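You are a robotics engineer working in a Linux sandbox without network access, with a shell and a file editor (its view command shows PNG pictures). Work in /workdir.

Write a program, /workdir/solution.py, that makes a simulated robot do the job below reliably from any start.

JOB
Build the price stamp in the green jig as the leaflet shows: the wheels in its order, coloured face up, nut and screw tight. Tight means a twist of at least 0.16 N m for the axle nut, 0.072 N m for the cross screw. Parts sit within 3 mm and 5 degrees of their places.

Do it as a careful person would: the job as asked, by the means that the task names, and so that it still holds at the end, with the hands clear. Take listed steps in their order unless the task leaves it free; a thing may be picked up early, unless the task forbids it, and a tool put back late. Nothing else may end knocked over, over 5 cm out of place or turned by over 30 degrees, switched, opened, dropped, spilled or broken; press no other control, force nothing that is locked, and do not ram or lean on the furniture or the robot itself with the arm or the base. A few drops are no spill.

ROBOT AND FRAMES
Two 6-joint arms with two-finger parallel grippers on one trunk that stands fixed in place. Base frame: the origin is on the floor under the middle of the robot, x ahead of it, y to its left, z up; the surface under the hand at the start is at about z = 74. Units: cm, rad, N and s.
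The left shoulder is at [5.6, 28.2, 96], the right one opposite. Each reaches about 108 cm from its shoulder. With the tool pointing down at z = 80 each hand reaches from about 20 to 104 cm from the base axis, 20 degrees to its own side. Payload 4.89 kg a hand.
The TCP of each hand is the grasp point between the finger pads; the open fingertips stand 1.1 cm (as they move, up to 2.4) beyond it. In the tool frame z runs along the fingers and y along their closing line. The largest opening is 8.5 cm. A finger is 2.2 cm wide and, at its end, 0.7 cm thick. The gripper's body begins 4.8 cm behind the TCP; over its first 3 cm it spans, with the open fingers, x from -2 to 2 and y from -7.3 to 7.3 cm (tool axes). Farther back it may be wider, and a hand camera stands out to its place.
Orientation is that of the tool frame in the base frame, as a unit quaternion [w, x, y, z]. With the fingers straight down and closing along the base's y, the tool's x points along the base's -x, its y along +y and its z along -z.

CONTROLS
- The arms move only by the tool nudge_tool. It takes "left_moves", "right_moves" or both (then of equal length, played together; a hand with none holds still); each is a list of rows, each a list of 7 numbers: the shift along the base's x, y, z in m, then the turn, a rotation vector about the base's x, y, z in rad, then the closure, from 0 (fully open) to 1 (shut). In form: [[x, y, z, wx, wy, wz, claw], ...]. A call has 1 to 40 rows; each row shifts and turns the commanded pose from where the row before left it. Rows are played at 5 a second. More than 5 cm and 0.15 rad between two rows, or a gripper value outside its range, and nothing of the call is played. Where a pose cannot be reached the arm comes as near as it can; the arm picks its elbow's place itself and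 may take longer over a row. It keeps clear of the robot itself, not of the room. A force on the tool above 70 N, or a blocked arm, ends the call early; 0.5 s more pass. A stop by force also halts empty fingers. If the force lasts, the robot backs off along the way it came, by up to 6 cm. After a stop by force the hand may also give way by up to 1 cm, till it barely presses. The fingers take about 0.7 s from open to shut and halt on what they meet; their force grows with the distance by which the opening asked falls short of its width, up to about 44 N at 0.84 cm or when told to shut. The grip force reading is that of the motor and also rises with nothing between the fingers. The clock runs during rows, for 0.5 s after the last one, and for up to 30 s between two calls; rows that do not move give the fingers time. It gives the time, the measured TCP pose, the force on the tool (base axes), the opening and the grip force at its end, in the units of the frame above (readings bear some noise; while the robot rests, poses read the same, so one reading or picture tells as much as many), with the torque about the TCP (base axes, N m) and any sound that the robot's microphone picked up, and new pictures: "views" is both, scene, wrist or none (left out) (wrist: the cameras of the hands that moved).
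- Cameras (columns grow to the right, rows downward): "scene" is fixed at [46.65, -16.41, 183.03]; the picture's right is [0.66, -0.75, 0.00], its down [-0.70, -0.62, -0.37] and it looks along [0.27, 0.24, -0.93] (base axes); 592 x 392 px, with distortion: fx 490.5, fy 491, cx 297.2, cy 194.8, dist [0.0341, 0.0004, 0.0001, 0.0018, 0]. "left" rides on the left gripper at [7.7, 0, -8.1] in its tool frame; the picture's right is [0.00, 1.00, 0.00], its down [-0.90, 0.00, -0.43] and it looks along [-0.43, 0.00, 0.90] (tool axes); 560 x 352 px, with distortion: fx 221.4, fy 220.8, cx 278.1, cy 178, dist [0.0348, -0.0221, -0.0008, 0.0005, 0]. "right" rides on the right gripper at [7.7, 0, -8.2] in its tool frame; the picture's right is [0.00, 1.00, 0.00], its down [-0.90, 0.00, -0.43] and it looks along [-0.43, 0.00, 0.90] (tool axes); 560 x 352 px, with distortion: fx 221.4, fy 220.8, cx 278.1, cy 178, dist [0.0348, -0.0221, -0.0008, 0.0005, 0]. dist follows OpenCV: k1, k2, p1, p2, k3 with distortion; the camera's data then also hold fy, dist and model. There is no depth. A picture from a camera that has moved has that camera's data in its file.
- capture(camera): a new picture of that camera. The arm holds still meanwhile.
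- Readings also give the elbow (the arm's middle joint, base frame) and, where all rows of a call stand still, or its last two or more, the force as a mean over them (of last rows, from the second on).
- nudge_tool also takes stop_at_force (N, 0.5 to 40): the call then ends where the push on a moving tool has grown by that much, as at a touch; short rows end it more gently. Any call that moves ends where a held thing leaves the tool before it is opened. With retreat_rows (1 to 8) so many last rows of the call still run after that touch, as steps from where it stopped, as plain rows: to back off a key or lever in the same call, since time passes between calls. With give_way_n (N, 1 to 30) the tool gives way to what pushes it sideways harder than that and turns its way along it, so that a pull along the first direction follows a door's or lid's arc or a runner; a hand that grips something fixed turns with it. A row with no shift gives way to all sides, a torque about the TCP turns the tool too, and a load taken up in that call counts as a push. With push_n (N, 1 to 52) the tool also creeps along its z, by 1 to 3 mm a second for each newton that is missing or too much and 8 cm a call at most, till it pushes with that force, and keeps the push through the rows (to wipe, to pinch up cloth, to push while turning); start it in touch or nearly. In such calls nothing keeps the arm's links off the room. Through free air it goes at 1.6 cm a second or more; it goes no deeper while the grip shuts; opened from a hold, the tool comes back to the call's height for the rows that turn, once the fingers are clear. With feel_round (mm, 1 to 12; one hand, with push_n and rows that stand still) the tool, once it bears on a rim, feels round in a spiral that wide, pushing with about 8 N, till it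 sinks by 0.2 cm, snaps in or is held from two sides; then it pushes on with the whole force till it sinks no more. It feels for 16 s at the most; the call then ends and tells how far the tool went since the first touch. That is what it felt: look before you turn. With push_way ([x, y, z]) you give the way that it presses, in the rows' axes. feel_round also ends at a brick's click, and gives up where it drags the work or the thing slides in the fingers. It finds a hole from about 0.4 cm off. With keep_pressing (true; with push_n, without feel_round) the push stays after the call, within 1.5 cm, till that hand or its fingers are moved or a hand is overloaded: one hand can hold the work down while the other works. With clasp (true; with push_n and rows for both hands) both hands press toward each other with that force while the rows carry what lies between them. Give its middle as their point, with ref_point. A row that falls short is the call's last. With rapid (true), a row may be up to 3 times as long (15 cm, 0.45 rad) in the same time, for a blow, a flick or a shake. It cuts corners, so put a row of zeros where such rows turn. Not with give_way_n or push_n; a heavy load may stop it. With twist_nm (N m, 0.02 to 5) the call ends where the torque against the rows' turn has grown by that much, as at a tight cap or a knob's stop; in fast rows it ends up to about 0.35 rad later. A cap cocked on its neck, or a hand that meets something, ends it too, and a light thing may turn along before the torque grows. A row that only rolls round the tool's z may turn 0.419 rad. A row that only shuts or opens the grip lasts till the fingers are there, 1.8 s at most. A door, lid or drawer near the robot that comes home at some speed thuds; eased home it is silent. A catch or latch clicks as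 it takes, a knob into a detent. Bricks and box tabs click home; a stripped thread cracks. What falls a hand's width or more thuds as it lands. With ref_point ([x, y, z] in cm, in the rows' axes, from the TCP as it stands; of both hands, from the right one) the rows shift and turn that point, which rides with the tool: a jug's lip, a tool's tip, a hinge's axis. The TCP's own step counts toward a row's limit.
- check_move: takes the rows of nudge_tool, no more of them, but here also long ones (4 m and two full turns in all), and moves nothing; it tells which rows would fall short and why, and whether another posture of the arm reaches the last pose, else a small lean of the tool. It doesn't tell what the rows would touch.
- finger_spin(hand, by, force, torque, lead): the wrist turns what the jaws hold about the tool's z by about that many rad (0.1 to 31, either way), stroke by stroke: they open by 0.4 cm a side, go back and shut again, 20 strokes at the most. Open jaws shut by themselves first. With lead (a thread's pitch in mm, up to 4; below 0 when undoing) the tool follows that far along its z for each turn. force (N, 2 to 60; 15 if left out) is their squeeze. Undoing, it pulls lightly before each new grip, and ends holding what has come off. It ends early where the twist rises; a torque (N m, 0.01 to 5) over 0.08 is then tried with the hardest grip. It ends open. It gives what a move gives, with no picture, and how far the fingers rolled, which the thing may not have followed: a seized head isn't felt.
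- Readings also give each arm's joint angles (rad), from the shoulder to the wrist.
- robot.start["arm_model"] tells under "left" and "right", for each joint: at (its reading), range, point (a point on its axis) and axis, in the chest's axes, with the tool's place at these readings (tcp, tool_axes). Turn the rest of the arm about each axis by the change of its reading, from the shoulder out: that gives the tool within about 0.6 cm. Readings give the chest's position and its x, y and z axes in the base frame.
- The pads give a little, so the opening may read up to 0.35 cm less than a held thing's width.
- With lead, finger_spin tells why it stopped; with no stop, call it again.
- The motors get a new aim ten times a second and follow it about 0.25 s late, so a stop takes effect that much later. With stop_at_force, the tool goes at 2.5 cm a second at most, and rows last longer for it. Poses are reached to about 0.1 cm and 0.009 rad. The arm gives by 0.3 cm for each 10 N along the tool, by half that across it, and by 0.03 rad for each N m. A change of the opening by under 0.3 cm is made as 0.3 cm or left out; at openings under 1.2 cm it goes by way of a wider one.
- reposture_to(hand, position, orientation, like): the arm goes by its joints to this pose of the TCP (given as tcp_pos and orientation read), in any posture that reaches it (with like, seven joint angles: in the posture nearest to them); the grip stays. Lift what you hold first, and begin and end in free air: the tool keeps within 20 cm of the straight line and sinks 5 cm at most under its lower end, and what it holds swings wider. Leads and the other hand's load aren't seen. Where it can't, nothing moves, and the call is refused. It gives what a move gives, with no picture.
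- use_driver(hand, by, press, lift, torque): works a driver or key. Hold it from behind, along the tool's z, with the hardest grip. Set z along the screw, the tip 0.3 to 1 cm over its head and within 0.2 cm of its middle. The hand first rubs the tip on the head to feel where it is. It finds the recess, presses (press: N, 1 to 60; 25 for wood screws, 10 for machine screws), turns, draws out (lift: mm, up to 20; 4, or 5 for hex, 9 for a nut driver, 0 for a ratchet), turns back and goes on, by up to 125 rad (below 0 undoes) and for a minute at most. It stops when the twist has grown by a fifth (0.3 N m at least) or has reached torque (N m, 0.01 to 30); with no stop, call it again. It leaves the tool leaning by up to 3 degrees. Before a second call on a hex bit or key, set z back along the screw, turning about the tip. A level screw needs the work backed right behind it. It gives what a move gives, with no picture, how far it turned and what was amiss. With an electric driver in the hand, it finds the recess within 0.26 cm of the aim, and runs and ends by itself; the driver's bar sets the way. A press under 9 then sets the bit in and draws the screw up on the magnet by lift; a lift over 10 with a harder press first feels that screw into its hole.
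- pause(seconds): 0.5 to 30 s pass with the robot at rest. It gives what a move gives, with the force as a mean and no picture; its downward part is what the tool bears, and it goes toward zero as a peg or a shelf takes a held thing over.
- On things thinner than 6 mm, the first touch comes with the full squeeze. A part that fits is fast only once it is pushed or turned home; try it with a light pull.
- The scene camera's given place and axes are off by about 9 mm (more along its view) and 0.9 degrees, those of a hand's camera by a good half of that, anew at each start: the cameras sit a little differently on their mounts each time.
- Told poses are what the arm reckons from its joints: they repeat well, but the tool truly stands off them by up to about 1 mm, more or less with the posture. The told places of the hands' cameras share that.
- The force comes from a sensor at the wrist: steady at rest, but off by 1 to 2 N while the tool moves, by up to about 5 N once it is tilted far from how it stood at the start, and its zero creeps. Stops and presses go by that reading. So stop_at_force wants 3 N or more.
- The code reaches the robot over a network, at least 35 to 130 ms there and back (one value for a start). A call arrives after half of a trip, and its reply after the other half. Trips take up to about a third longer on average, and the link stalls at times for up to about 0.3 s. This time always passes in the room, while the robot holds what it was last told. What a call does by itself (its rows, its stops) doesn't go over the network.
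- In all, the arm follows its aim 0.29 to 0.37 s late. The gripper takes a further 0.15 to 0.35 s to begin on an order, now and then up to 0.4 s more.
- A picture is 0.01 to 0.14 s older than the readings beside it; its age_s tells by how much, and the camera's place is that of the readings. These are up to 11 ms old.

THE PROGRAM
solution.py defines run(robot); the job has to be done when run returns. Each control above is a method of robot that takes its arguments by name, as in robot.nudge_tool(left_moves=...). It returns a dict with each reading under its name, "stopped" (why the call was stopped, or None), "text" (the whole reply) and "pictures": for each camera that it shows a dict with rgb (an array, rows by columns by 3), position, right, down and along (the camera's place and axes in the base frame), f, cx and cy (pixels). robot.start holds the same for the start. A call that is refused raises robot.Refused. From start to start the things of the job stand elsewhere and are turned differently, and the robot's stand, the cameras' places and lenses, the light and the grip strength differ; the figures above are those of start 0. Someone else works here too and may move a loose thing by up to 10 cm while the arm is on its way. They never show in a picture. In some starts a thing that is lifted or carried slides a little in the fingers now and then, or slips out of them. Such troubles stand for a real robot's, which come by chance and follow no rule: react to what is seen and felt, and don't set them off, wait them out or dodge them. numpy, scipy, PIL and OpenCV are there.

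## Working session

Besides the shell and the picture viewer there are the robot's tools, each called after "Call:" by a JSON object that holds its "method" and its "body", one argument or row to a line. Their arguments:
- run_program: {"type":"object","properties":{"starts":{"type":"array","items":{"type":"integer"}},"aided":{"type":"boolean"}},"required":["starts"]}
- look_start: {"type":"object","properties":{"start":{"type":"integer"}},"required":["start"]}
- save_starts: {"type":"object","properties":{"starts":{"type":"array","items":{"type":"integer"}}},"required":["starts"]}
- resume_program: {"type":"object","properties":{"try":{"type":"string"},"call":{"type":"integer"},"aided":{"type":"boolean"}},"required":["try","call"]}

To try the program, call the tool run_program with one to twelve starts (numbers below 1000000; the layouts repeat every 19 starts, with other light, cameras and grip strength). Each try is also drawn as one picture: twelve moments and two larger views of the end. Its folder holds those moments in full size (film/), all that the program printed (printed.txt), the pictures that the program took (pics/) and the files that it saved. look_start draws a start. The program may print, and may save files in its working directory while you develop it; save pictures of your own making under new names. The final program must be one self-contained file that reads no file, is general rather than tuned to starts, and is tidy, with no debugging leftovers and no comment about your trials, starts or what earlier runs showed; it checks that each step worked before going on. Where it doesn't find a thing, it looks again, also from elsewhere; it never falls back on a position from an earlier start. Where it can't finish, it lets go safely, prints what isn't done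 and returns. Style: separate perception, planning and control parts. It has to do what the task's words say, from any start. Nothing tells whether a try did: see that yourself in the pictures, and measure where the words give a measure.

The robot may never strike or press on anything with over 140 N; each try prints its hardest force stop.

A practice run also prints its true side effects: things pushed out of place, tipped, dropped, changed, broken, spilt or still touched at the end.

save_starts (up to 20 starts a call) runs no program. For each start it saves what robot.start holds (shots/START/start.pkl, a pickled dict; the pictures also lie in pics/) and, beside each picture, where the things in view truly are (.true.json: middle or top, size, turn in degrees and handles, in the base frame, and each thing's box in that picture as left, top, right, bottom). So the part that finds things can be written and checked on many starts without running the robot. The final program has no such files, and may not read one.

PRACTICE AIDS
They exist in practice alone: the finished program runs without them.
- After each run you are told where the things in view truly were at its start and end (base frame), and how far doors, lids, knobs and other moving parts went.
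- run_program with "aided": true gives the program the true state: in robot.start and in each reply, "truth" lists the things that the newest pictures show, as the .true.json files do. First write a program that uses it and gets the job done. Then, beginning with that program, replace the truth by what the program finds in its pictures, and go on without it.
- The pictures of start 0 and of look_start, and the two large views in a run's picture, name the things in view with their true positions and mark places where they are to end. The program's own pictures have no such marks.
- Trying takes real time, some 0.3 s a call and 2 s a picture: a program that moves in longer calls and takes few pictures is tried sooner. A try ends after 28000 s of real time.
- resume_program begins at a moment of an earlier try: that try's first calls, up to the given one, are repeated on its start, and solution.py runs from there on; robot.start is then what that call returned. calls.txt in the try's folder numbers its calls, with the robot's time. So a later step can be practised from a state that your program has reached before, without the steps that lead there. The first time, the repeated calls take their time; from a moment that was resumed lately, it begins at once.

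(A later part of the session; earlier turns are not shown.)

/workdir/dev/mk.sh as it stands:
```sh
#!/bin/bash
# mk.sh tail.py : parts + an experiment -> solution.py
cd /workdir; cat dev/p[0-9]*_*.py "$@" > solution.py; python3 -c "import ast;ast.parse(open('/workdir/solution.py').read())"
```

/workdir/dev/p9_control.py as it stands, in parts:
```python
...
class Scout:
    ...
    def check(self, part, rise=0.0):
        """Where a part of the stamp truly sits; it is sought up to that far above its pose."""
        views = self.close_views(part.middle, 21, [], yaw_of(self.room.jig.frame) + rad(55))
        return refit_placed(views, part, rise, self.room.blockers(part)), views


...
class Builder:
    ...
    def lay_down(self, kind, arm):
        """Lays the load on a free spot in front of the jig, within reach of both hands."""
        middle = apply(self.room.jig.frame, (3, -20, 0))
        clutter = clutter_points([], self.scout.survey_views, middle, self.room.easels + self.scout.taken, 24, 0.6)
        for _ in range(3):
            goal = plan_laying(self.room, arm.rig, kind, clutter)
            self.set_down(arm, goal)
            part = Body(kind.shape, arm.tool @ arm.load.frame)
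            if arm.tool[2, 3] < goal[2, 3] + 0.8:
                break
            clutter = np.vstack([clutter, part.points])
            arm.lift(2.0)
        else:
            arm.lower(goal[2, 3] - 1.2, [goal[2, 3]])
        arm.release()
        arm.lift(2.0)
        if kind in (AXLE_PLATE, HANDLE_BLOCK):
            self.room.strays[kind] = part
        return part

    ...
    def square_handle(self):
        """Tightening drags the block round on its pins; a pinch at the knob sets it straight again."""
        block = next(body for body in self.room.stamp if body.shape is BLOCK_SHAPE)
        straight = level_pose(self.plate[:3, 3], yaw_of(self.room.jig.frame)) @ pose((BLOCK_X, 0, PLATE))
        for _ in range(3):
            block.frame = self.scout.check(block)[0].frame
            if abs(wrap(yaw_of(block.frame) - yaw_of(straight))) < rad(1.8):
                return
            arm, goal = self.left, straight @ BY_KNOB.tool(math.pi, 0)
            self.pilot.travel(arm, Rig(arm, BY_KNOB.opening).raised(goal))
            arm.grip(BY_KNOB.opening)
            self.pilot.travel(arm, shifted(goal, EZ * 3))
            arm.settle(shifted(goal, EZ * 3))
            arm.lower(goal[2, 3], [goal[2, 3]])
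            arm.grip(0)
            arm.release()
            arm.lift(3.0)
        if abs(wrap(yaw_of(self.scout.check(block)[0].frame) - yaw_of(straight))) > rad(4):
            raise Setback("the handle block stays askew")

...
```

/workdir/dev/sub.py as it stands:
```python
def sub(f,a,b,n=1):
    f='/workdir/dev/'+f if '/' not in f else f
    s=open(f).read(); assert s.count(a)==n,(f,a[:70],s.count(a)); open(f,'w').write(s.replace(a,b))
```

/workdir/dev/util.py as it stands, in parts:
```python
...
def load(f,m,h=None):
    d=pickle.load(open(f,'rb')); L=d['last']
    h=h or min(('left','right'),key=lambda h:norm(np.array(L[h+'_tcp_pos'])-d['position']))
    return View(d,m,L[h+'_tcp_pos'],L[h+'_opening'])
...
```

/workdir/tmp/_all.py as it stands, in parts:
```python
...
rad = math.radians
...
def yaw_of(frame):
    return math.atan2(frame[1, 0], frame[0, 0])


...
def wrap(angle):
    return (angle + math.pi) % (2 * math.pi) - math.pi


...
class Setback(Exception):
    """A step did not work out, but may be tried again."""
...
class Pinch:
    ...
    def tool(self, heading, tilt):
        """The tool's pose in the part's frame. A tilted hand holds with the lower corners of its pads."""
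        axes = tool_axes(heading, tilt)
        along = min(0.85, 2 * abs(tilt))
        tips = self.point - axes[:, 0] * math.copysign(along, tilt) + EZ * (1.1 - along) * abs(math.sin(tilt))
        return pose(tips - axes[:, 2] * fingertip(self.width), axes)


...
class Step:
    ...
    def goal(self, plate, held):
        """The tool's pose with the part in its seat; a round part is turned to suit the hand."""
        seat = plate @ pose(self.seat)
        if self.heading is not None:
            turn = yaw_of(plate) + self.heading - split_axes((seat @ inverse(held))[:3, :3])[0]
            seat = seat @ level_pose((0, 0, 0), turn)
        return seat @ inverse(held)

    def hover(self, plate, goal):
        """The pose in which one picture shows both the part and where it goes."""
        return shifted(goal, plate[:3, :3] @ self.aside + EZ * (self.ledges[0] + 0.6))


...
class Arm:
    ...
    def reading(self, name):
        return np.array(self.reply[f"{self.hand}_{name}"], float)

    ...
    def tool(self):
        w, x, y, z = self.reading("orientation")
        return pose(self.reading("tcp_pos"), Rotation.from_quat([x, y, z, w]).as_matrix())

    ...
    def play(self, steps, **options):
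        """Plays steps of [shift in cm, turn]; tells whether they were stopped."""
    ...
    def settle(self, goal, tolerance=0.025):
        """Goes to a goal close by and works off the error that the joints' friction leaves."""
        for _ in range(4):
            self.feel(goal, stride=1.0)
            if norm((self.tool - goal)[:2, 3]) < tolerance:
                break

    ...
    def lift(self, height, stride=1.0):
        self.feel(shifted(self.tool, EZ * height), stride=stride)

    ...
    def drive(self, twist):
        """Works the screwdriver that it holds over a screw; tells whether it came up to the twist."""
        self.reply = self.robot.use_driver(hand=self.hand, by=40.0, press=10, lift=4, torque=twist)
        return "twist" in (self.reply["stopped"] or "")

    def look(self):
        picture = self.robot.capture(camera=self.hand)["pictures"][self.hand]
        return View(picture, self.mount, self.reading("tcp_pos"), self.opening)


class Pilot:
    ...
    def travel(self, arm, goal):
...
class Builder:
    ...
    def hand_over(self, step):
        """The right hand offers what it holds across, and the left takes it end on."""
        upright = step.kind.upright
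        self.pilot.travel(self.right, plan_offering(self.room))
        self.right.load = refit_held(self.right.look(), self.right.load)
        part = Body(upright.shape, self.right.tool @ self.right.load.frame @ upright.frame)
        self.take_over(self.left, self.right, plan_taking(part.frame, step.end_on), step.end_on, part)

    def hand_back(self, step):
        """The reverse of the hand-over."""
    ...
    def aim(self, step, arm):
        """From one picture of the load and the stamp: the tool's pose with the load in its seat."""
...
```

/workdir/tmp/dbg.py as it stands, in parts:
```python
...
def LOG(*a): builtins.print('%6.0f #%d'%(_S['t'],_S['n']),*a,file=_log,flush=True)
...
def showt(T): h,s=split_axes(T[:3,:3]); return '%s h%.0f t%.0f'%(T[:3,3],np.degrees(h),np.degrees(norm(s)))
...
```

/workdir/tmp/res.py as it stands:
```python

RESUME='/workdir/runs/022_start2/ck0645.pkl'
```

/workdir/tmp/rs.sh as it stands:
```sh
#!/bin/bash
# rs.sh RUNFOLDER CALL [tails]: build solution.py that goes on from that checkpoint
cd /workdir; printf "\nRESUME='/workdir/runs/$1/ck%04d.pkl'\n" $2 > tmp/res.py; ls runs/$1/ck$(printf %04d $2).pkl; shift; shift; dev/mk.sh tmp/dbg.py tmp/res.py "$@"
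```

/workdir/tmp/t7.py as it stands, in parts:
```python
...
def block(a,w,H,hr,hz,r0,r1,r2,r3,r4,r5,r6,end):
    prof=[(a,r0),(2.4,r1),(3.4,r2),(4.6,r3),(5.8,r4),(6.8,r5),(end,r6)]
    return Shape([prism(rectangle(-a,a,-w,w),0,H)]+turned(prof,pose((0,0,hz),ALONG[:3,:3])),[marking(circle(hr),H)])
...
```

```bash
cd /workdir; ls runs; cat tmp/lg.sh; cat tmp/e11.py; grep -n "driver\|PRINT\|screw" runs/026*/log.txt | cut -c1-330 | head -60; ls runs/026*
```

```text
002_start0
003_start0
004_start0
005_start0
005_start19
006_start0
007_start0
008_start0
009_start0
010_start0
011_start0
012_start0
013_start0
014_start1
014_start10
014_start2
014_start3
014_start4
014_start5
014_start6
014_start7
014_start8
014_start9
015_start0
015_start11
015_start12
015_start13
015_start14
015_start15
015_start16
015_start17
015_start18
016_start0
017_start0
018_start0
019_start0
020_start0
021_start0
021_start12
021_start2
022_start2
023_start2
024_start2
025_start2
026_start2
#!/bin/bash
# lg.sh RUN [from] [to]: condensed log
cat /workdir/runs/$1*/log.txt | grep -v -e "  at \[" -e "lower free" -e " again " | sed -e 's/^ *[0-9]* #//' -e 's/np.float64//g' -e 's/  */ /g' -e 's/ l0.0//' -e 's/| true [a-z ]*/T/' | cut -c1-${W:-150} | sed -n "${2:-1},${3:-9999}p"

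def _tr(arm,tag):
    arm.look(); T={t['name']:t for t in _S['truth']}
    LOG('   ',tag,[(k[:6],T[k]['centre'],T[k]['yaw'],T[k]['tilt']) for k in ('cross screw','handle block','cover plate','stubby screwdriver') if k in T])
def _use(self,step,arm):
    self.hand_over(step); L=self.left
    for tq in (.11,.11,.11,.14,.18,.22,.3,.4):
        self.pilot.travel(L, step.hover(self.plate, step.goal(self.plate, L.load.frame)))
        L.settle(self.aim(step, L)); _tr(L,'before %.2f'%tq)
        L.drive(tq); _tr(L,'after'); L.lift(2.0)
    self.screw_tight=True; self.hand_back(step); _old_use(self,step,arm)
_old_use=Builder.use_screwdriver; Builder.use_screwdriver=_use
1:     0 #645 STEP cross screw 
3:  1509 #672  leads cross screw 12 [([93.0, -17.0], np.float32(0.78)), ([62.0, -32.0], np.float32(0.22)), ([72.0, -17.0], np.float32(0.2)), ([71.0, -51.0], np.float32(0.13))] 10s
4:  1529 #677  seen cross screw [ 93.01 -16.45  74.  ] y168.0 l0.0 s0.78 [675, 677] | true cross screw [93.0, -16.5, 74.4] y-12.0 l79
12:  1578 #699  seen cross screw [54.98  7.56 74.  ] y124.0 l0.0 s0.71 [696, 699] | true cross screw [55.0, 7.6, 74.3] y-4.0 l80
19:  1603 #711 PRINT cross screw: the part slipped out of the fingers; trying again
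20:  1612 #717  leads cross screw 2 [([55.0, 8.0], np.float32(0.86))] 2s
21:  1625 #723  seen cross screw [54.87  7.64 74.  ] y123.0 l0.0 s0.72 [720, 723] | true cross screw [54.9, 7.7, 74.3] y1.0 l80
39:  1913 #786   check [69.54  9.29 80.45] y89.9 l7.0 off [-0.09  0.17 -0.1 ] s0.76 [784, 786] | true cross screw [69.8, 9.2, 81.5] y-72.0 l0
40:  1913 #786 STEP screwdriver 
41:  1913 #786  leads screwdriver 12 [([61.0, -28.0], 0.66), ([61.0, -27.0], 0.31), ([73.0, 5.0], 0.0), ([76.0, -53.0], 0.0)] 10s
42:  1934 #793  seen screwdriver [ 61.05 -27.95  74.5 ] y100.4 l0.2 s0.90 [791, 793] | true stubby screwdriver [61.1, -28.1, 76.1] y-78.0 l0
54:  2010 #824    STOP use_driver the twist has grown
55:  2010 #824    driver [69.96, 9.28, 90.8] [1.1, 0.3, 1.2] [0.03, 0.12, -0.01] op 3.12 turned: 0.052 / stopped: the twist has grown
60:  2031 #834    STOP use_driver the twist has grown
61:  2031 #834    driver [69.89, 9.17, 90.8] [1.6, 0.1, 2.3] [-0.01, 0.22, 0.02] op 3.12 turned: 0.052 / stopped: the twist has grown
66:  2049 #844    STOP use_driver the twist has grown
67:  2049 #844    driver [69.94, 9.16, 90.8] [1.2, -0.1, 1.5] [0.13, 0.17, 0.01] op 3.12 turned: 0.052 / stopped: the twist has grown
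72:  2072 #854    STOP use_driver the twist has grown
73:  2072 #854    driver [69.89, 9.2, 90.81] [1.5, 0.2, 1.8] [-0.01, 0.2, 0.01] op 3.12 turned: 0.052 / stopped: the twist has grown
78:  2090 #862    STOP use_driver the twist has grown
79:  2090 #862    driver [69.9, 9.27, 90.8] [1.8, 0.5, 1.6] [-0.04, 0.15, 0.0] op 3.12 turned: 0.052 / stopped: the twist has grown
84:  2112 #872    STOP use_driver the twist has grown
85:  2112 #872    driver [69.89, 9.14, 90.79] [2.3, 0.0, 1.8] [-0.04, 0.23, 0.0] op 3.12 turned: 0.052 / stopped: the twist has grown
90:  2134 #882    STOP use_driver the twist has grown
91:  2134 #882    driver [69.83, 9.22, 90.81] [1.6, 0.2, 1.5] [-0.05, 0.14, 0.01] op 3.12 turned: 0.052 / stopped: the twist has grown
96:  2158 #892    STOP use_driver the twist has grown
97:  2158 #892    driver [69.85, 9.26, 90.8] [1.5, 0.5, 1.7] [-0.07, 0.14, 0.01] op 3.12 turned: 0.035 / stopped: the twist has grown
108:  2246 #935 PRINT built
calls.txt
ck0645.pkl
ck0786.pkl
film
film.png
log.txt
pics
printed.txt
solution.py
w0647.pkl
w0649.pkl
w0651.pkl
w0653.pkl
w0655.pkl
w0657.pkl
w0662.pkl
w0664.pkl
w0666.pkl
w0668.pkl
w0670.pkl
w0672.pkl
w0675.pkl
w0677.pkl
w0683.pkl
w0696.pkl
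w0699.pkl
w0708.pkl
w0715.pkl
w0717.pkl
w0720.pkl
w0723.pkl
w0732.pkl
w0737.pkl
w0754.pkl
w0784.pkl
w0786.pkl
w0791.pkl
w0793.pkl
w0799.pkl
w0804.pkl
w0820.pkl
w0823.pkl
w0825.pkl
w0828.pkl
w0833.pkl
w0835.pkl
w0838.pkl
w0843.pkl
w0845.pkl
w0848.pkl
w0853.pkl
w0855.pkl
w0858.pkl
w0861.pkl
w0863.pkl
w0866.pkl
w0871.pkl
w0873.pkl
w0876.pkl
w0881.pkl
w0883.pkl
w0886.pkl
w0891.pkl
w0893.pkl
w0896.pkl
w0907.pkl
w0917.pkl
w0919.pkl
w0933.pkl
w0935.pkl
```

```bash
cd /workdir; sed -n 26,110p runs/026*/log.txt | cut -c1-300; sed -n 820,828p runs/026*/calls.txt; cat runs/026*/printed.txt
```

```text
  1649 #734   shut right 0.4 gf 23.1
  1655 #737   held 737 [0.08 0.04 0.  ] [-0.  0. -0.] s0.66
  1670 #745   at [50.81  3.77 90.65] h0 t35
  1671 #746   shut left 0.88 gf 26.6
  1688 #754   held 754 [ 0.11  0.11 -0.  ] [ 0. -0. -0.] s0.67
  1688 #754   goal [69.89  9.23 84.92] h1 t0 seat [69.78  9.35 81.13] y90.3 l0.0
  1695 #759     lower touch [69.9   9.27 85.44] over last 0.52 op 0.88
  1702 #765     lower touch [69.99  9.21 85.43] over last 0.51 op 0.88
  1710 #771     lower touch [69.84  9.27 84.94] over last 0.02 op 0.88
  1778 #777    spin 10.263 7 [69.81, 9.17, 84.79] [1.5, -0.2, 1.2] [0.02, 0.18, 0.0] op 1.48
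  1839 #778    spin 16.005 7 [69.8, 9.26, 84.63] [1.9, 0.1, 0.5] [-0.02, 0.25, 0.01] op 1.48
  1902 #779    STOP finger_spin the twist at the wrist rose to the torque asked for
  1902 #779    spin 11.135 7 [69.86, 9.34, 84.46] [1.5, 0.0, 0.5] [-0.01, 0.18, -0.01] op 1.48
  1913 #786   check [69.54  9.29 80.45] y89.9 l7.0 off [-0.09  0.17 -0.1 ] s0.76 [784, 786] | true cross screw [69.8, 9.2, 81.5] y-72.0 l0
  1913 #786 STEP screwdriver 
  1913 #786  leads screwdriver 12 [([61.0, -28.0], 0.66), ([61.0, -27.0], 0.31), ([73.0, 5.0], 0.0), ([76.0, -53.0], 0.0)] 10s
  1934 #793  seen screwdriver [ 61.05 -27.95  74.5 ] y100.4 l0.2 s0.90 [791, 793] | true stubby screwdriver [61.1, -28.1, 76.1] y-78.0 l0
  1934 #793  grasp right [ 61.11 -28.28  77.3 ] h-80 t0 w 2.95 direct leeway 1.20 442 0.0s
  1947 #799   again [ 0.06 -0.04 -0.  ] s0.77
  1952 #800     lower free [ 61.14 -28.26  77.3 ] over last 0.00 op 4.32
  1952 #800   at [ 61.14 -28.26  77.3 ] h-80 t0
  1953 #801   shut right 2.92 gf 26.7
  1959 #804   held 804 [ 0.01 -0.24 -0.08] [12.14  0.53 -1.14] s0.81
  1973 #812   at [50.78  3.55 90.77] h0 t40
  1975 #813   shut left 3.12 gf 27.1
  1990 #820   held 820 [0.03 0.16 0.  ] [-0.54 -0.22  0.49] s0.77
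  1990 #820   goal [69.75  9.19 91.52] h1 t1 seat [69.71  9.26 82.91] y102.4 l0.0
  1992 #823     before 0.11 [('cross ', [69.8, 9.2, 81.5], -72.0, 0), ('handle', [69.6, 6.1, 78.5], -93.0, 0), ('cover ', [69.8, 11.2, 81.8], -89.0, 0), ('stubby', [69.8, 8.8, 87.6], -85.0, 83)]
  2010 #824    STOP use_driver the twist has grown
  2010 #824    driver [69.96, 9.28, 90.8] [1.1, 0.3, 1.2] [0.03, 0.12, -0.01] op 3.12 turned: 0.052 / stopped: the twist has grown
  2010 #825     after [('cross ', [69.8, 9.2, 81.5], -90.0, 0), ('handle', [69.5, 6.1, 78.5], -94.0, 0), ('cover ', [69.8, 11.2, 81.8], -91.0, 0), ('stubby', [69.9, 8.9, 86.9], -101.0, 83)]
  2013 #828   held 828 [0.02 0.   0.  ] [-0.    0.15  0.74] s0.86
  2013 #828   goal [69.76  9.16 91.52] h-0 t1 seat [69.72  9.24 82.91] y100.5 l0.0
  2018 #833     before 0.11 [('cross ', [69.8, 9.2, 81.5], -90.0, 0), ('handle', [69.5, 6.1, 78.5], -94.0, 0), ('cover ', [69.8, 11.2, 81.8], -91.0, 0), ('stubby', [69.9, 8.8, 87.6], -85.0, 83)]
  2031 #834    STOP use_driver the twist has grown
  2031 #834    driver [69.89, 9.17, 90.8] [1.6, 0.1, 2.3] [-0.01, 0.22, 0.02] op 3.12 turned: 0.052 / stopped: the twist has grown
  2031 #835     after [('cross ', [69.8, 9.2, 81.5], -100.0, 0), ('handle', [69.5, 6.1, 78.5], -94.0, 0), ('cover ', [69.8, 11.2, 81.8], -91.0, 0), ('stubby', [69.7, 8.8, 86.9], -112.0, 83)]
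  2034 #838   held 838 [-0.01 -0.03  0.  ] [ 0.19 -0.01  0.83] s0.84
  2034 #838   goal [69.77  9.14 91.53] h-0 t1 seat [69.74  9.21 82.91] y99.7 l0.0
  2039 #843     before 0.11 [('cross ', [69.8, 9.2, 81.5], -100.0, 0), ('handle', [69.5, 6.1, 78.5], -94.0, 0), ('cover ', [69.8, 11.2, 81.8], -91.0, 0), ('stubby', [69.9, 8.8, 87.6], -84.0, 83)]
  2049 #844    STOP use_driver the twist has grown
  2049 #844    driver [69.94, 9.16, 90.8] [1.2, -0.1, 1.5] [0.13, 0.17, 0.01] op 3.12 turned: 0.052 / stopped: the twist has grown
  2049 #845     after [('cross ', [69.8, 9.2, 81.5], -109.0, 0), ('handle', [69.5, 6.1, 78.5], -94.0, 0), ('cover ', [69.8, 11.2, 81.8], -91.0, 0), ('stubby', [69.7, 8.8, 86.9], -121.0, 83)]
  2053 #848   held 848 [-0.    0.01  0.  ] [-0.04  0.02  0.88] s0.82
  2053 #848   goal [69.74  9.14 91.53] h-0 t1 seat [69.72  9.22 82.91] y98.8 l0.0
  2058 #853     before 0.14 [('cross ', [69.8, 9.2, 81.5], -109.0, 0), ('handle', [69.5, 6.1, 78.5], -94.0, 0), ('cover ', [69.8, 11.2, 81.8], -91.0, 0), ('stubby', [69.8, 8.9, 87.7], -84.0, 83)]
  2072 #854    STOP use_driver the twist has grown
  2072 #854    driver [69.89, 9.2, 90.81] [1.5, 0.2, 1.8] [-0.01, 0.2, 0.01] op 3.12 turned: 0.052 / stopped: the twist has grown
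  2072 #855     after [('cross ', [69.8, 9.2, 81.5], -118.0, 0), ('handle', [69.5, 6.1, 78.5], -94.0, 0), ('cover ', [69.8, 11.2, 81.8], -91.0, 0), ('stubby', [69.6, 8.9, 86.9], -129.0, 83)]
  2076 #858   held 858 [ 0.01 -0.05  0.  ] [ 0.33  0.09 -0.11] s0.81
  2076 #858   goal [69.76  9.16 91.53] h-0 t0 seat [69.74  9.24 82.91] y99.2 l0.0
  2079 #861     before 0.18 [('cross ', [69.8, 9.2, 81.5], -118.0, 0), ('handle', [69.5, 6.1, 78.5], -94.0, 0), ('cover ', [69.8, 11.2, 81.8], -91.0, 0), ('stubby', [69.8, 8.8, 87.6], -81.0, 84)]
  2090 #862    STOP use_driver the twist has grown
  2090 #862    driver [69.9, 9.27, 90.8] [1.8, 0.5, 1.6] [-0.04, 0.15, 0.0] op 3.12 turned: 0.052 / stopped: the twist has grown
  2090 #863     after [('cross ', [69.8, 9.2, 81.5], -128.0, 0), ('handle', [69.5, 6.1, 78.5], -94.0, 0), ('cover ', [69.8, 11.2, 81.8], -91.0, 0), ('stubby', [69.6, 9.0, 86.9], -137.0, 82)]
  2095 #866   held 866 [-0.01 -0.01  0.  ] [ 0.08 -0.08 -0.2 ] s0.80
  2095 #866   goal [69.75  9.13 91.54] h-0 t0 seat [69.73  9.22 82.91] y99.1 l0.0
  2099 #871     before 0.22 [('cross ', [69.8, 9.2, 81.5], -128.0, 0), ('handle', [69.5, 6.1, 78.5], -94.0, 0), ('cover ', [69.8, 11.2, 81.8], -91.0, 0), ('stubby', [69.8, 8.9, 87.7], -85.0, 83)]
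  2112 #872    STOP use_driver the twist has grown
  2112 #872    driver [69.89, 9.14, 90.79] [2.3, 0.0, 1.8] [-0.04, 0.23, 0.0] op 3.12 turned: 0.052 / stopped: the twist has grown
  2112 #873     after [('cross ', [69.8, 9.2, 81.5], -137.0, 0), ('handle', [69.5, 6.1, 78.5], -94.0, 0), ('cover ', [69.8, 11.2, 81.8], -91.0, 0), ('stubby', [69.6, 9.0, 86.9], -149.0, 83)]
  2116 #876   held 876 [0.02 0.   0.  ] [-0.01  0.12  0.45] s0.85
  2116 #876   goal [69.73  9.14 91.54] h-0 t0 seat [69.71  9.23 82.91] y98.6 l0.0
  2121 #881     before 0.30 [('cross ', [69.8, 9.2, 81.5], -137.0, 0), ('handle', [69.5, 6.1, 78.5], -94.0, 0), ('cover ', [69.8, 11.2, 81.8], -91.0, 0), ('stubby', [69.8, 8.9, 87.6], -83.0, 84)]
  2134 #882    STOP use_driver the twist has grown
  2134 #882    driver [69.83, 9.22, 90.81] [1.6, 0.2, 1.5] [-0.05, 0.14, 0.01] op 3.12 turned: 0.052 / stopped: the twist has grown
  2134 #883     after [('cross ', [69.8, 9.2, 81.5], -146.0, 0), ('handle', [69.5, 6.1, 78.5], -94.0, 0), ('cover ', [69.8, 11.2, 81.8], -91.0, 0), ('stubby', [69.5, 9.1, 86.9], -153.0, 83)]
  2139 #886   held 886 [ 0.   -0.01  0.  ] [ 0.04  0.07 -0.17] s0.86
  2139 #886   goal [69.74  9.14 91.54] h-0 t0 seat [69.73  9.22 82.91] y98.9 l0.0
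  2144 #891     before 0.40 [('cross ', [69.8, 9.2, 81.5], -146.0, 0), ('handle', [69.5, 6.1, 78.5], -94.0, 0), ('cover ', [69.8, 11.2, 81.8], -91.0, 0), ('stubby', [69.8, 8.8, 87.6], -83.0, 83)]
  2158 #892    STOP use_driver the twist has grown
  2158 #892    driver [69.85, 9.26, 90.8] [1.5, 0.5, 1.7] [-0.07, 0.14, 0.01] op 3.12 turned: 0.035 / stopped: the twist has grown
  2158 #893     after [('cross ', [69.8, 9.2, 81.5], -153.0, 0), ('handle', [69.5, 6.1, 78.5], -94.0, 0), ('cover ', [69.8, 11.2, 81.8], -91.0, 0), ('stubby', [69.5, 9.1, 86.9], -161.0, 83)]
  2164 #896   held 896 [-0.02  0.02 -0.  ] [-0.08 -0.06 -0.08] s0.73
  2178 #901   at [51.05 -0.1  88.51] h-86 t45
  2180 #902   shut right 2.76 gf 26.9
  2188 #907   held 907 [-0.09  0.01 -0.02] [ 0.1  -0.91 -0.02] s0.76
  2200 #911     lower touch [ 61.14 -28.42  77.32] over last 0.07 op 2.76
  2213 #919   check [69.74  9.31 75.34] y-94.3 l0.1 off [-0.12 -0.06 -0.02] s0.90 [917, 919] | true handle block [69.5, 6.1, 78.5] y-94.0 l0
  2230 #926     lower free [69.78  2.91 80.02] over last -0.00 op 4.44
  2232 #927   shut left 2.81 gf 27.0
  2246 #935   check [69.84  9.29 75.29] y-91.0 l0.4 off [ 0.02  0.1  -0.05] s0.80 [933, 935] | true handle block [69.8, 6.1, 78.5] y-91.0 l1
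  2246 #935 PRINT built
820 1989.6 s capture
821 1991.1 s nudge_tool
822 1992.2 s nudge_tool
823 1992.3 s capture
824 2010.3 s use_driver
825 2010.4 s capture
826 2011.7 s nudge_tool
827 2013.3 s nudge_tool
828 2013.4 s capture
cross screw: the part slipped out of the fingers; trying again
built
```

```bash
cd /workdir; cat > tmp/e12.py <<'EOF'

def _tr(arm,tag):
    arm.look(); T={t['name']:t for t in _S['truth']}
    LOG('   ',tag,arm.reading('torque'),arm.reading('wrist_force'),showt(arm.tool),[(k[:6],T[k]['yaw']) for k in ('cross screw','handle block','cover plate','stubby screwdriver') if k in T])
def _use(self,step,arm):
    self.hand_over(step); L=self.left
    for tq in (.11,.11):
        self.pilot.travel(L, step.hover(self.plate, step.goal(self.plate, L.load.frame)))
        L.settle(self.aim(step, L)); _tr(L,'before %.2f'%tq)
        L.drive(tq); _tr(L,'after')
        L.play(np.zeros((8,6)),push_n=10); _tr(L,'pressed')
        for i in range(12):
            tip=(L.tool@L.load.frame)[:3,3]-L.tool[:3,3]
            L.play([[0,0,0,0,0,-0.02]]*2+[[0]*6]*4,push_n=10,ref_point=[float(v) for v in tip]); _tr(L,'turn %d'%i)
        L.lift(2.0)
    self.screw_tight=True; self.hand_back(step); _old_use(self,step,arm)
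_old_use=Builder.use_screwdriver; Builder.use_screwdriver=_use
EOF
tmp/rs.sh 022_start2 645 tmp/e12.py
```

```text
runs/022_start2/ck0645.pkl
```

Call:
{"method": "resume_program", "body": {
  "try": "022_start2",
  "call": 645,
  "aided": true
}}

```text
start 2: the program ran to its end; ended at 2176 s after 257 calls; force stops 0; side effects: none; picture: runs/027_start2/film.png
truly, at the start (base frame, cm): axle plate middle [65.0, -15.8, 78.7], turned -78.0 degrees; handle block middle [75.6, 14.8, 76.9], turned -148.0 degrees; cover plate middle [58.8, -16.8, 75.5], turned -78.0 degrees; type wheel middle [62.5, 33.2, 74.9], turned 91.0 degrees; spacer middle [76.4, 44.2, 75.5], turned -90.0 degrees; type wheel middle [44.2, 24.1, 74.4], turned 119.0 degrees; spacer middle [76.4, 38.4, 75.5], turned -90.0 degrees; type wheel middle [51.8, 14.4, 74.4], turned -161.0 degrees; spacer middle [76.4, 32.6, 75.5], turned -90.0 degrees; type wheel middle [60.3, 16.1, 74.4], turned -137.0 degrees; spacer middle [76.4, 26.8, 75.5], turned -90.0 degrees; type wheel middle [81.8, 56.7, 74.4], turned -13.0 degrees; axle nut middle [60.9, 1.8, 74.7], turned 110.0 degrees; cross screw middle [93.0, -16.5, 74.4], turned -12.0 degrees; stubby screwdriver middle [61.1, -28.1, 76.1], turned -78.0 degrees; frame tray middle [66.5, -21.8, 75.1], turned -78.0 degrees
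truly, at the end (base frame, cm): axle plate middle [69.1, 11.1, 79.5], turned -115.0 degrees; handle block middle [66.8, 6.6, 78.8], turned -118.0 degrees; cover plate middle [69.1, 11.2, 82.1], turned -115.0 degrees; type wheel middle [70.0, 13.2, 76.1], turned -30.0 degrees; type wheel middle [70.0, 13.2, 77.4], turned 10.0 degrees; type wheel middle [70.1, 13.3, 78.7], turned 165.0 degrees; type wheel middle [70.1, 13.2, 80.0], turned 54.0 degrees; type wheel middle [70.1, 13.2, 81.3], turned 166.0 degrees; axle nut middle [70.0, 13.2, 83.0], turned 85.0 degrees; cross screw middle [68.2, 9.3, 81.8], turned 166.0 degrees; stubby screwdriver middle [61.4, -28.0, 76.1], turned -80.0 degrees; letter s block middle [62.0, -47.9, 75.7], turned -94.0 degrees; frame tray middle [66.5, -21.8, 75.1], turned -78.0 degrees; type wheel tray middle [68.8, 35.5, 74.8], turned -90.0 degrees; letter y block middle [62.0, -53.3, 75.7], turned -90.0 degrees; letter t block middle [68.8, -47.9, 75.7], turned -86.0 degrees
built
```

```bash
cd /workdir; sed -n '/STEP screwdriver/,$p' runs/027*/log.txt | sed -e 's/  */ /g' | cut -c1-220
```

```text
 1867 #753 STEP screwdriver 
 1867 #753 leads screwdriver 12 [([61.0, -28.0], 0.85), ([61.0, -27.0], 0.51), ([69.0, 16.0], 0.25), ([73.0, 5.0], 0.0)] 11s
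 1889 #760 seen screwdriver [ 61.06 -27.95 74.5 ] y100.3 l0.4 s0.92 [758, 760] | true stubby screwdriver [61.1, -28.1, 76.1] y-78.0 l0
 1889 #760 grasp right [ 61.12 -28.27 77.3 ] h-80 t0 w 2.95 direct leeway 1.16 438 0.0s
 1903 #767 again [ 0.01 -0.02 -0.01] s0.69
 1907 #768 lower free [ 61.1 -28.25 77.31] over last 0.01 op 4.28
 1907 #768 at [ 61.1 -28.25 77.31] h-80 t0
 1909 #769 shut right 2.92 gf 26.4
 1914 #772 held 772 [-0.02 -0.21 -0.06] [10.85 0.47 -1.25] s0.83
 1928 #779 at [50.73 3.49 90.83] h-0 t39
 1930 #780 shut left 3.12 gf 26.8
 1944 #787 held 787 [ 0.01 -0.07 0. ] [ 1.29 -0.18 1.05] s0.64
 1944 #787 goal [69.75 9.08 91.52] h1 t1 seat [69.72 9.21 82.91] y100.2 l0.0
 1949 #792 before 0.11 [-0.06 0.16 -0.01] [1.4 0.4 0.4] [69.73 9.09 91.53] h0 t1 [('cross ', -122.0), ('handle', -93.0), ('cover ', -90.0), ('stubby', -83.0)]
 2005 #793 STOP use_driver the twist has grown
 2005 #793 driver [69.71, 9.02, 90.82] [1.3, 0.2, 0.8] [0.01, 0.16, 0.01] op 3.12 turned: 0.052 / stopped: the twist has grown
 2005 #794 after [0.01 0.16 0.01] [1.3 0.2 0.8] [69.71 9.02 90.82] h-54 t1 [('cross ', -133.0), ('handle', -94.0), ('cover ', -91.0), ('stubby', -144.0)]
 2008 #796 pressed [0.05 0.3 0.02] [0.5 0.5 9.2] [69.74 9.01 90.82] h-54 t1 [('cross ', -133.0), ('handle', -94.0), ('cover ', -91.0), ('stubby', -145.0)]
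 2010 #798 turn 0 [0.03 0.31 0.04] [0.6 0.5 9.4] [69.75 9. 90.82] h-56 t1 [('cross ', -133.0), ('handle', -94.0), ('cover ', -91.0), ('stubby', -148.0)]
 2012 #800 turn 1 [0.03 0.26 0.04] [-0.2 0.6 9.8] [69.75 8.99 90.82] h-58 t1 [('cross ', -133.0), ('handle', -94.0), ('cover ', -91.0), ('stubby', -151.0)]
 2014 #802 turn 2 [0.02 0.31 0.15] [0.1 0.5 9.6] [69.74 8.98 90.82] h-60 t1 [('cross ', -134.0), ('handle', -95.0), ('cover ', -91.0), ('stubby', -154.0)]
 2016 #804 turn 3 [0.01 0.35 0.2 ] [-0.7 1.1 10.7] [69.7 9.02 90.82] h-63 t1 [('cross ', -137.0), ('handle', -95.0), ('cover ', -91.0), ('stubby', -153.0)]
 2018 #806 turn 4 [0.02 0.35 0.22] [0.1 0.6 8.7] [69.71 9.01 90.82] h-65 t1 [('cross ', -139.0), ('handle', -95.0), ('cover ', -91.0), ('stubby', -156.0)]
 2019 #808 turn 5 [0.1 0.36 0.22] [0.3 0. 9.4] [69.71 9.01 90.82] h-67 t1 [('cross ', -141.0), ('handle', -95.0), ('cover ', -91.0), ('stubby', -159.0)]
 2021 #810 turn 6 [-0.01 0.35 0.22] [0.5 0.8 9.4] [69.72 9.01 90.82] h-69 t1 [('cross ', -143.0), ('handle', -95.0), ('cover ', -91.0), ('stubby', -162.0)]
 2023 #812 turn 7 [0.03 0.34 0.26] [0.4 0.3 8.9] [69.72 9. 90.82] h-72 t1 [('cross ', -146.0), ('handle', -95.0), ('cover ', -91.0), ('stubby', -165.0)]
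 2025 #814 turn 8 [-0.01 0.25 0.28] [-0.7 0.9 9.2] [69.7 9.02 90.82] h-74 t1 [('cross ', -148.0), ('handle', -95.0), ('cover ', -91.0), ('stubby', -165.0)]
 2027 #816 turn 9 [-0.05 0.23 0.28] [-0.6 1. 9.5] [69.71 9.02 90.82] h-76 t1 [('cross ', -150.0), ('handle', -95.0), ('cover ', -91.0), ('stubby', -168.0)]
 2029 #818 turn 10 [0.02 0.35 0.33] [-0.4 1.3 9.5] [69.7 9.03 90.82] h-79 t1 [('cross ', -152.0), ('handle', -95.0), ('cover ', -91.0), ('stubby', -170.0)]
 2031 #820 turn 11 [0.06 0.27 0.33] [0.5 2.1 8.8] [69.67 8.99 90.82] h-81 t1 [('cross ', -154.0), ('handle', -95.0), ('cover ', -91.0), ('stubby', -174.0)]
 2036 #823 held 823 [-0.16 0.17 -0. ] [-1.49 0.02 0.31] s0.80
 2036 #823 goal [69.92 9.2 91.52] h1 t0 seat [70.06 9.27 82.91] y100.7 l0.0
 2041 #828 before 0.11 [-0.04 0.19 0.01] [1.5 0.4 0.6] [69.89 9.27 91.52] h1 t0 [('cross ', -157.0), ('handle', -98.0), ('cover ', -94.0), ('stubby', -76.0)]
 2055 #829 STOP use_driver the twist has grown
 2055 #829 driver [69.98, 9.22, 90.95] [1.4, 0.6, 1.7] [-0.05, 0.15, 0.02] op 3.12 turned: 0.052 / stopped: the twist has grown
 2055 #830 after [-0.05 0.15 0.02] [1.4 0.6 1.7] [69.98 9.22 90.95] h-88 t2 [('cross ', -168.0), ('handle', -103.0), ('cover ', -99.0), ('stubby', 178.0)]
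 2057 #832 pressed [-0.03 0.22 0.03] [0.1 1.1 8.9] [70. 9.21 90.94] h-88 t2 [('cross ', -168.0), ('handle', -102.0), ('cover ', -99.0), ('stubby', 178.0)]
 2059 #834 turn 0 [0.06 0.3 0.05] [0.4 0.6 9.5] [70.01 9.19 90.94] h-90 t2 [('cross ', -168.0), ('handle', -102.0), ('cover ', -99.0), ('stubby', 175.0)]
 2061 #836 turn 1 [0.07 0.42 0.05] [0.5 0.8 9.4] [69.99 9.22 90.94] h-93 t2 [('cross ', -168.0), ('handle', -102.0), ('cover ', -99.0), ('stubby', 174.0)]
 2063 #838 turn 2 [0.08 0.41 0.24] [-0.1 0.8 9.5] [69.97 9.21 90.94] h-94 t3 [('cross ', -169.0), ('handle', -103.0), ('cover ', -100.0), ('stubby', 172.0)]
 2065 #840 turn 3 [0.1 0.64 0.29] [-1.7 1.2 9.7] [69.97 9.19 90.95] h-97 t3 [('cross ', -171.0), ('handle', -106.0), ('cover ', -102.0), ('stubby', 168.0)]
 2067 #842 turn 4 [0.08 0.56 0.31] [-1.5 2. 8.1] [69.89 9.2 90.93] h-99 t3 [('cross ', -173.0), ('handle', -107.0), ('cover ', -103.0), ('stubby', 167.0)]
 2069 #844 turn 5 [0.13 0.66 0.31] [-1.2 1.3 8.3] [69.89 9.17 90.92] h-102 t3 [('cross ', -176.0), ('handle', -109.0), ('cover ', -105.0), ('stubby', 164.0)]
 2071 #846 turn 6 [-0.01 0.69 0.34] [-2.2 0.8 10. ] [69.9 9.19 90.92] h-104 t3 [('cross ', -178.0), ('handle', -110.0), ('cover ', -106.0), ('stubby', 164.0)]
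 2073 #848 turn 7 [0.01 0.7 0.33] [-2.2 0.9 8. ] [69.9 9.19 90.92] h-106 t3 [('cross ', 180.0), ('handle', -111.0), ('cover ', -108.0), ('stubby', 162.0)]
 2075 #850 turn 8 [0.04 0.7 0.27] [-1.8 0.3 9.7] [69.92 9.21 90.92] h-108 t3 [('cross ', 177.0), ('handle', -112.0), ('cover ', -108.0), ('stubby', 162.0)]
 2077 #852 turn 9 [0.12 0.66 0.27] [-1.6 1.3 10. ] [69.88 9.15 90.93] h-111 t3 [('cross ', 175.0), ('handle', -112.0), ('cover ', -108.0), ('stubby', 158.0)]
 2079 #854 turn 10 [-0.04 0.72 0.3 ] [-1.7 0.6 8.6] [69.86 9.16 90.94] h-113 t3 [('cross ', 172.0), ('handle', -113.0), ('cover ', -109.0), ('stubby', 155.0)]
 2081 #856 turn 11 [0.03 0.69 0.3 ] [-2.1 0.3 10.1] [69.83 9.19 90.94] h-115 t2 [('cross ', 170.0), ('handle', -114.0), ('cover ', -110.0), ('stubby', 155.0)]
 2088 #859 held 859 [-0.04 -0.13 -0. ] [ 0.94 -0.12 0.02] s0.82
 2102 #864 at [51.33 -0.23 88.7 ] h-85 t45
 2104 #865 shut right 2.76 gf 26.5
 2111 #870 held 870 [ 0.21 0.01 -0.01] [ 0.21 -0.88 -0.45] s0.81
 2124 #874 lower touch [ 61.2 -28.59 77.42] over last 0.08 op 2.76
 2136 #882 check [69.51 9.35 75.22] y-91.9 l7.6 off [-0.16 -0.29 -0.14] s0.37 [880, 882] | true handle block [67.3, 6.6, 79.0] y-114.0 l6
 2156 #892 lower touch [69.74 2.84 81.2 ] over last 1.18 op 4.44
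 2158 #893 shut left 0.0 gf 19.7
 2172 #901 check [69.32 9.73 75.51] y-91.5 l5.3 off [-0.34 -0.17 0.34] s0.33 [899, 901] | true handle block [66.8, 6.6, 78.8] y-118.0 l0
 2172 #901 PRINT built
```

```bash
cd /workdir; cat > tmp/p.py <<'EOF'
exec(open('/workdir/dev/sub.py').read())
sub('p9_control.py','''        for _ in range(3):
            block.frame = self.scout.check(block)[0].frame
            if abs(wrap(yaw_of(block.frame) - yaw_of(straight))) < rad(1.8):
                return
            arm, goal''','''        for tolerance in (1.8, 1.8, 2.5, 4.0):
            seen, _ = self.scout.check(block)
            if seen.support > 0.5 and abs(wrap(yaw_of(seen.frame) - yaw_of(straight))) < rad(tolerance):
                return
            arm, goal''')
sub('p9_control.py','''        if abs(wrap(yaw_of(self.scout.check(block)[0].frame) - yaw_of(straight))) > rad(4):
            raise Setback("the handle block stays askew")''','''        raise Setback("the handle block is not seen to sit straight")''')
EOF
cat dev/sub.py; python3 tmp/p.py; dev/mk.sh tmp/dbg.py; W=200 tmp/lg.sh 027 1 36
```

```text
def sub(f,a,b,n=1):
    f='/workdir/dev/'+f if '/' not in f else f
    s=open(f).read(); assert s.count(a)==n,(f,a[:70],s.count(a)); open(f,'w').write(s.replace(a,b))
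645 STEP cross screw 
672 survey (93, (0, 0)) [647, 649, 651, 653, 655, 657, 662, 664, 666, 668, 670, 672]
672 leads cross screw 12 [([93.0, -17.0], np.float32(0.85)), ([72.0, -17.0], np.float32(0.41)), ([71.0, -46.0], np.float32(0.29)), ([62.0, -32.0], np.float32(0.21))] 14s
677 seen cross screw [ 92.98 -16.48 74. ] y173.0 s0.79 [675, 677] T[93.0, -16.5, 74.4] y-12.0 l79
677 grasp right [ 92.96 -16.63 76.63] h83 t18 w 1.81 STAGE leeway 9.00 0 0.1s
688 shut right 1.84 gf 26.8
689 lay at [54.68 7.46 76.63] h30 t18 0.6s
692 lower touch [54.66 7.42 76.64] over last 0.01 op 1.84
702 seen cross screw [54.72 7.28 74. ] y124.0 s0.65 [699, 702] T[54.8, 7.4, 74.3] y-114.0 l80
702 grasp right [55.28 6.45 76.41] h-56 t0 w 0.4 direct leeway 5.07 0 0.0s
712 lower touch [55.2 6.38 76.42] over last 0.01 op 1.52
713 shut right 0.4 gf 23.0
716 held 716 [0.06 0.04 0. ] [-0. 0. -0.] s0.68
725 shut left 0.88 gf 26.4
733 held 733 [ 0.07 0.09 -0. ] [ 0. -0. -0.] s0.65
733 goal [69.8 9.24 84.83] h1 t0 seat [69.8 9.33 81.14] y91.4
738 lower touch [69.82 9.27 84.78] over last -0.05 op 0.88
744 spin 16.005 7 [69.71, 9.27, 84.83] [1.6, -0.1, 0.7] [0.02, 0.21, 0.01] op 1.48
745 spin 12.06 7 [69.63, 9.23, 84.63] [1.9, 0.1, 0.8] [-0.01, 0.24, 0.01] op 1.48
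746 STOP finger_spin the twist at the wrist rose to the torque asked for
746 spin 9.111 8 [69.79, 9.1, 84.49] [1.8, 0.2, 0.6] [-0.04, 0.23, 0.0] op 1.48
753 check [69.75 9.23 80.34] y91.2 l0.4 off [-0.13 0.07 -0.15] s0.58 [751, 753] T[69.8, 9.2, 81.5] y-122.0 l0
753 STEP screwdriver 
753 leads screwdriver 12 [([61.0, -28.0], 0.85), ([61.0, -27.0], 0.51), ([69.0, 16.0], 0.25), ([73.0, 5.0], 0.0)] 11s
760 seen screwdriver [ 61.06 -27.95 74.5 ] y100.3 l0.4 s0.92 [758, 760] T[61.1, -28.1, 76.1] y-78.0 l0
760 grasp right [ 61.12 -28.27 77.3 ] h-80 t0 w 2.95 direct leeway 1.16 438 0.0s
769 shut right 2.92 gf 26.4
772 held 772 [-0.02 -0.21 -0.06] [10.85 0.47 -1.25] s0.83
780 shut left 3.12 gf 26.8
787 held 787 [ 0.01 -0.07 0. ] [ 1.29 -0.18 1.05] s0.64
787 goal [69.75 9.08 91.52] h1 t1 seat [69.72 9.21 82.91] y100.2
792 before 0.11 [-0.06 0.16 -0.01] [1.4 0.4 0.4] [69.73 9.09 91.53] h0 t1 [('cross ', -122.0), ('handle', -93.0), ('cover ', -90.0), ('stubby', -83.0)]
793 STOP use_driver the twist has grown
793 driver [69.71, 9.02, 90.82] [1.3, 0.2, 0.8] [0.01, 0.16, 0.01] op 3.12 turned: 0.052 / stopped: the twist has grown
794 after [0.01 0.16 0.01] [1.3 0.2 0.8] [69.71 9.02 90.82] h-54 t1 [('cross ', -133.0), ('handle', -94.0), ('cover ', -91.0), ('stubby', -144.0)]
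796 pressed [0.05 0.3 0.02] [0.5 0.5 9.2] [69.74 9.01 90.82] h-54 t1 [('cross ', -133.0), ('handle', -94.0), ('cover ', -91.0), ('stubby', -145.0)]
```

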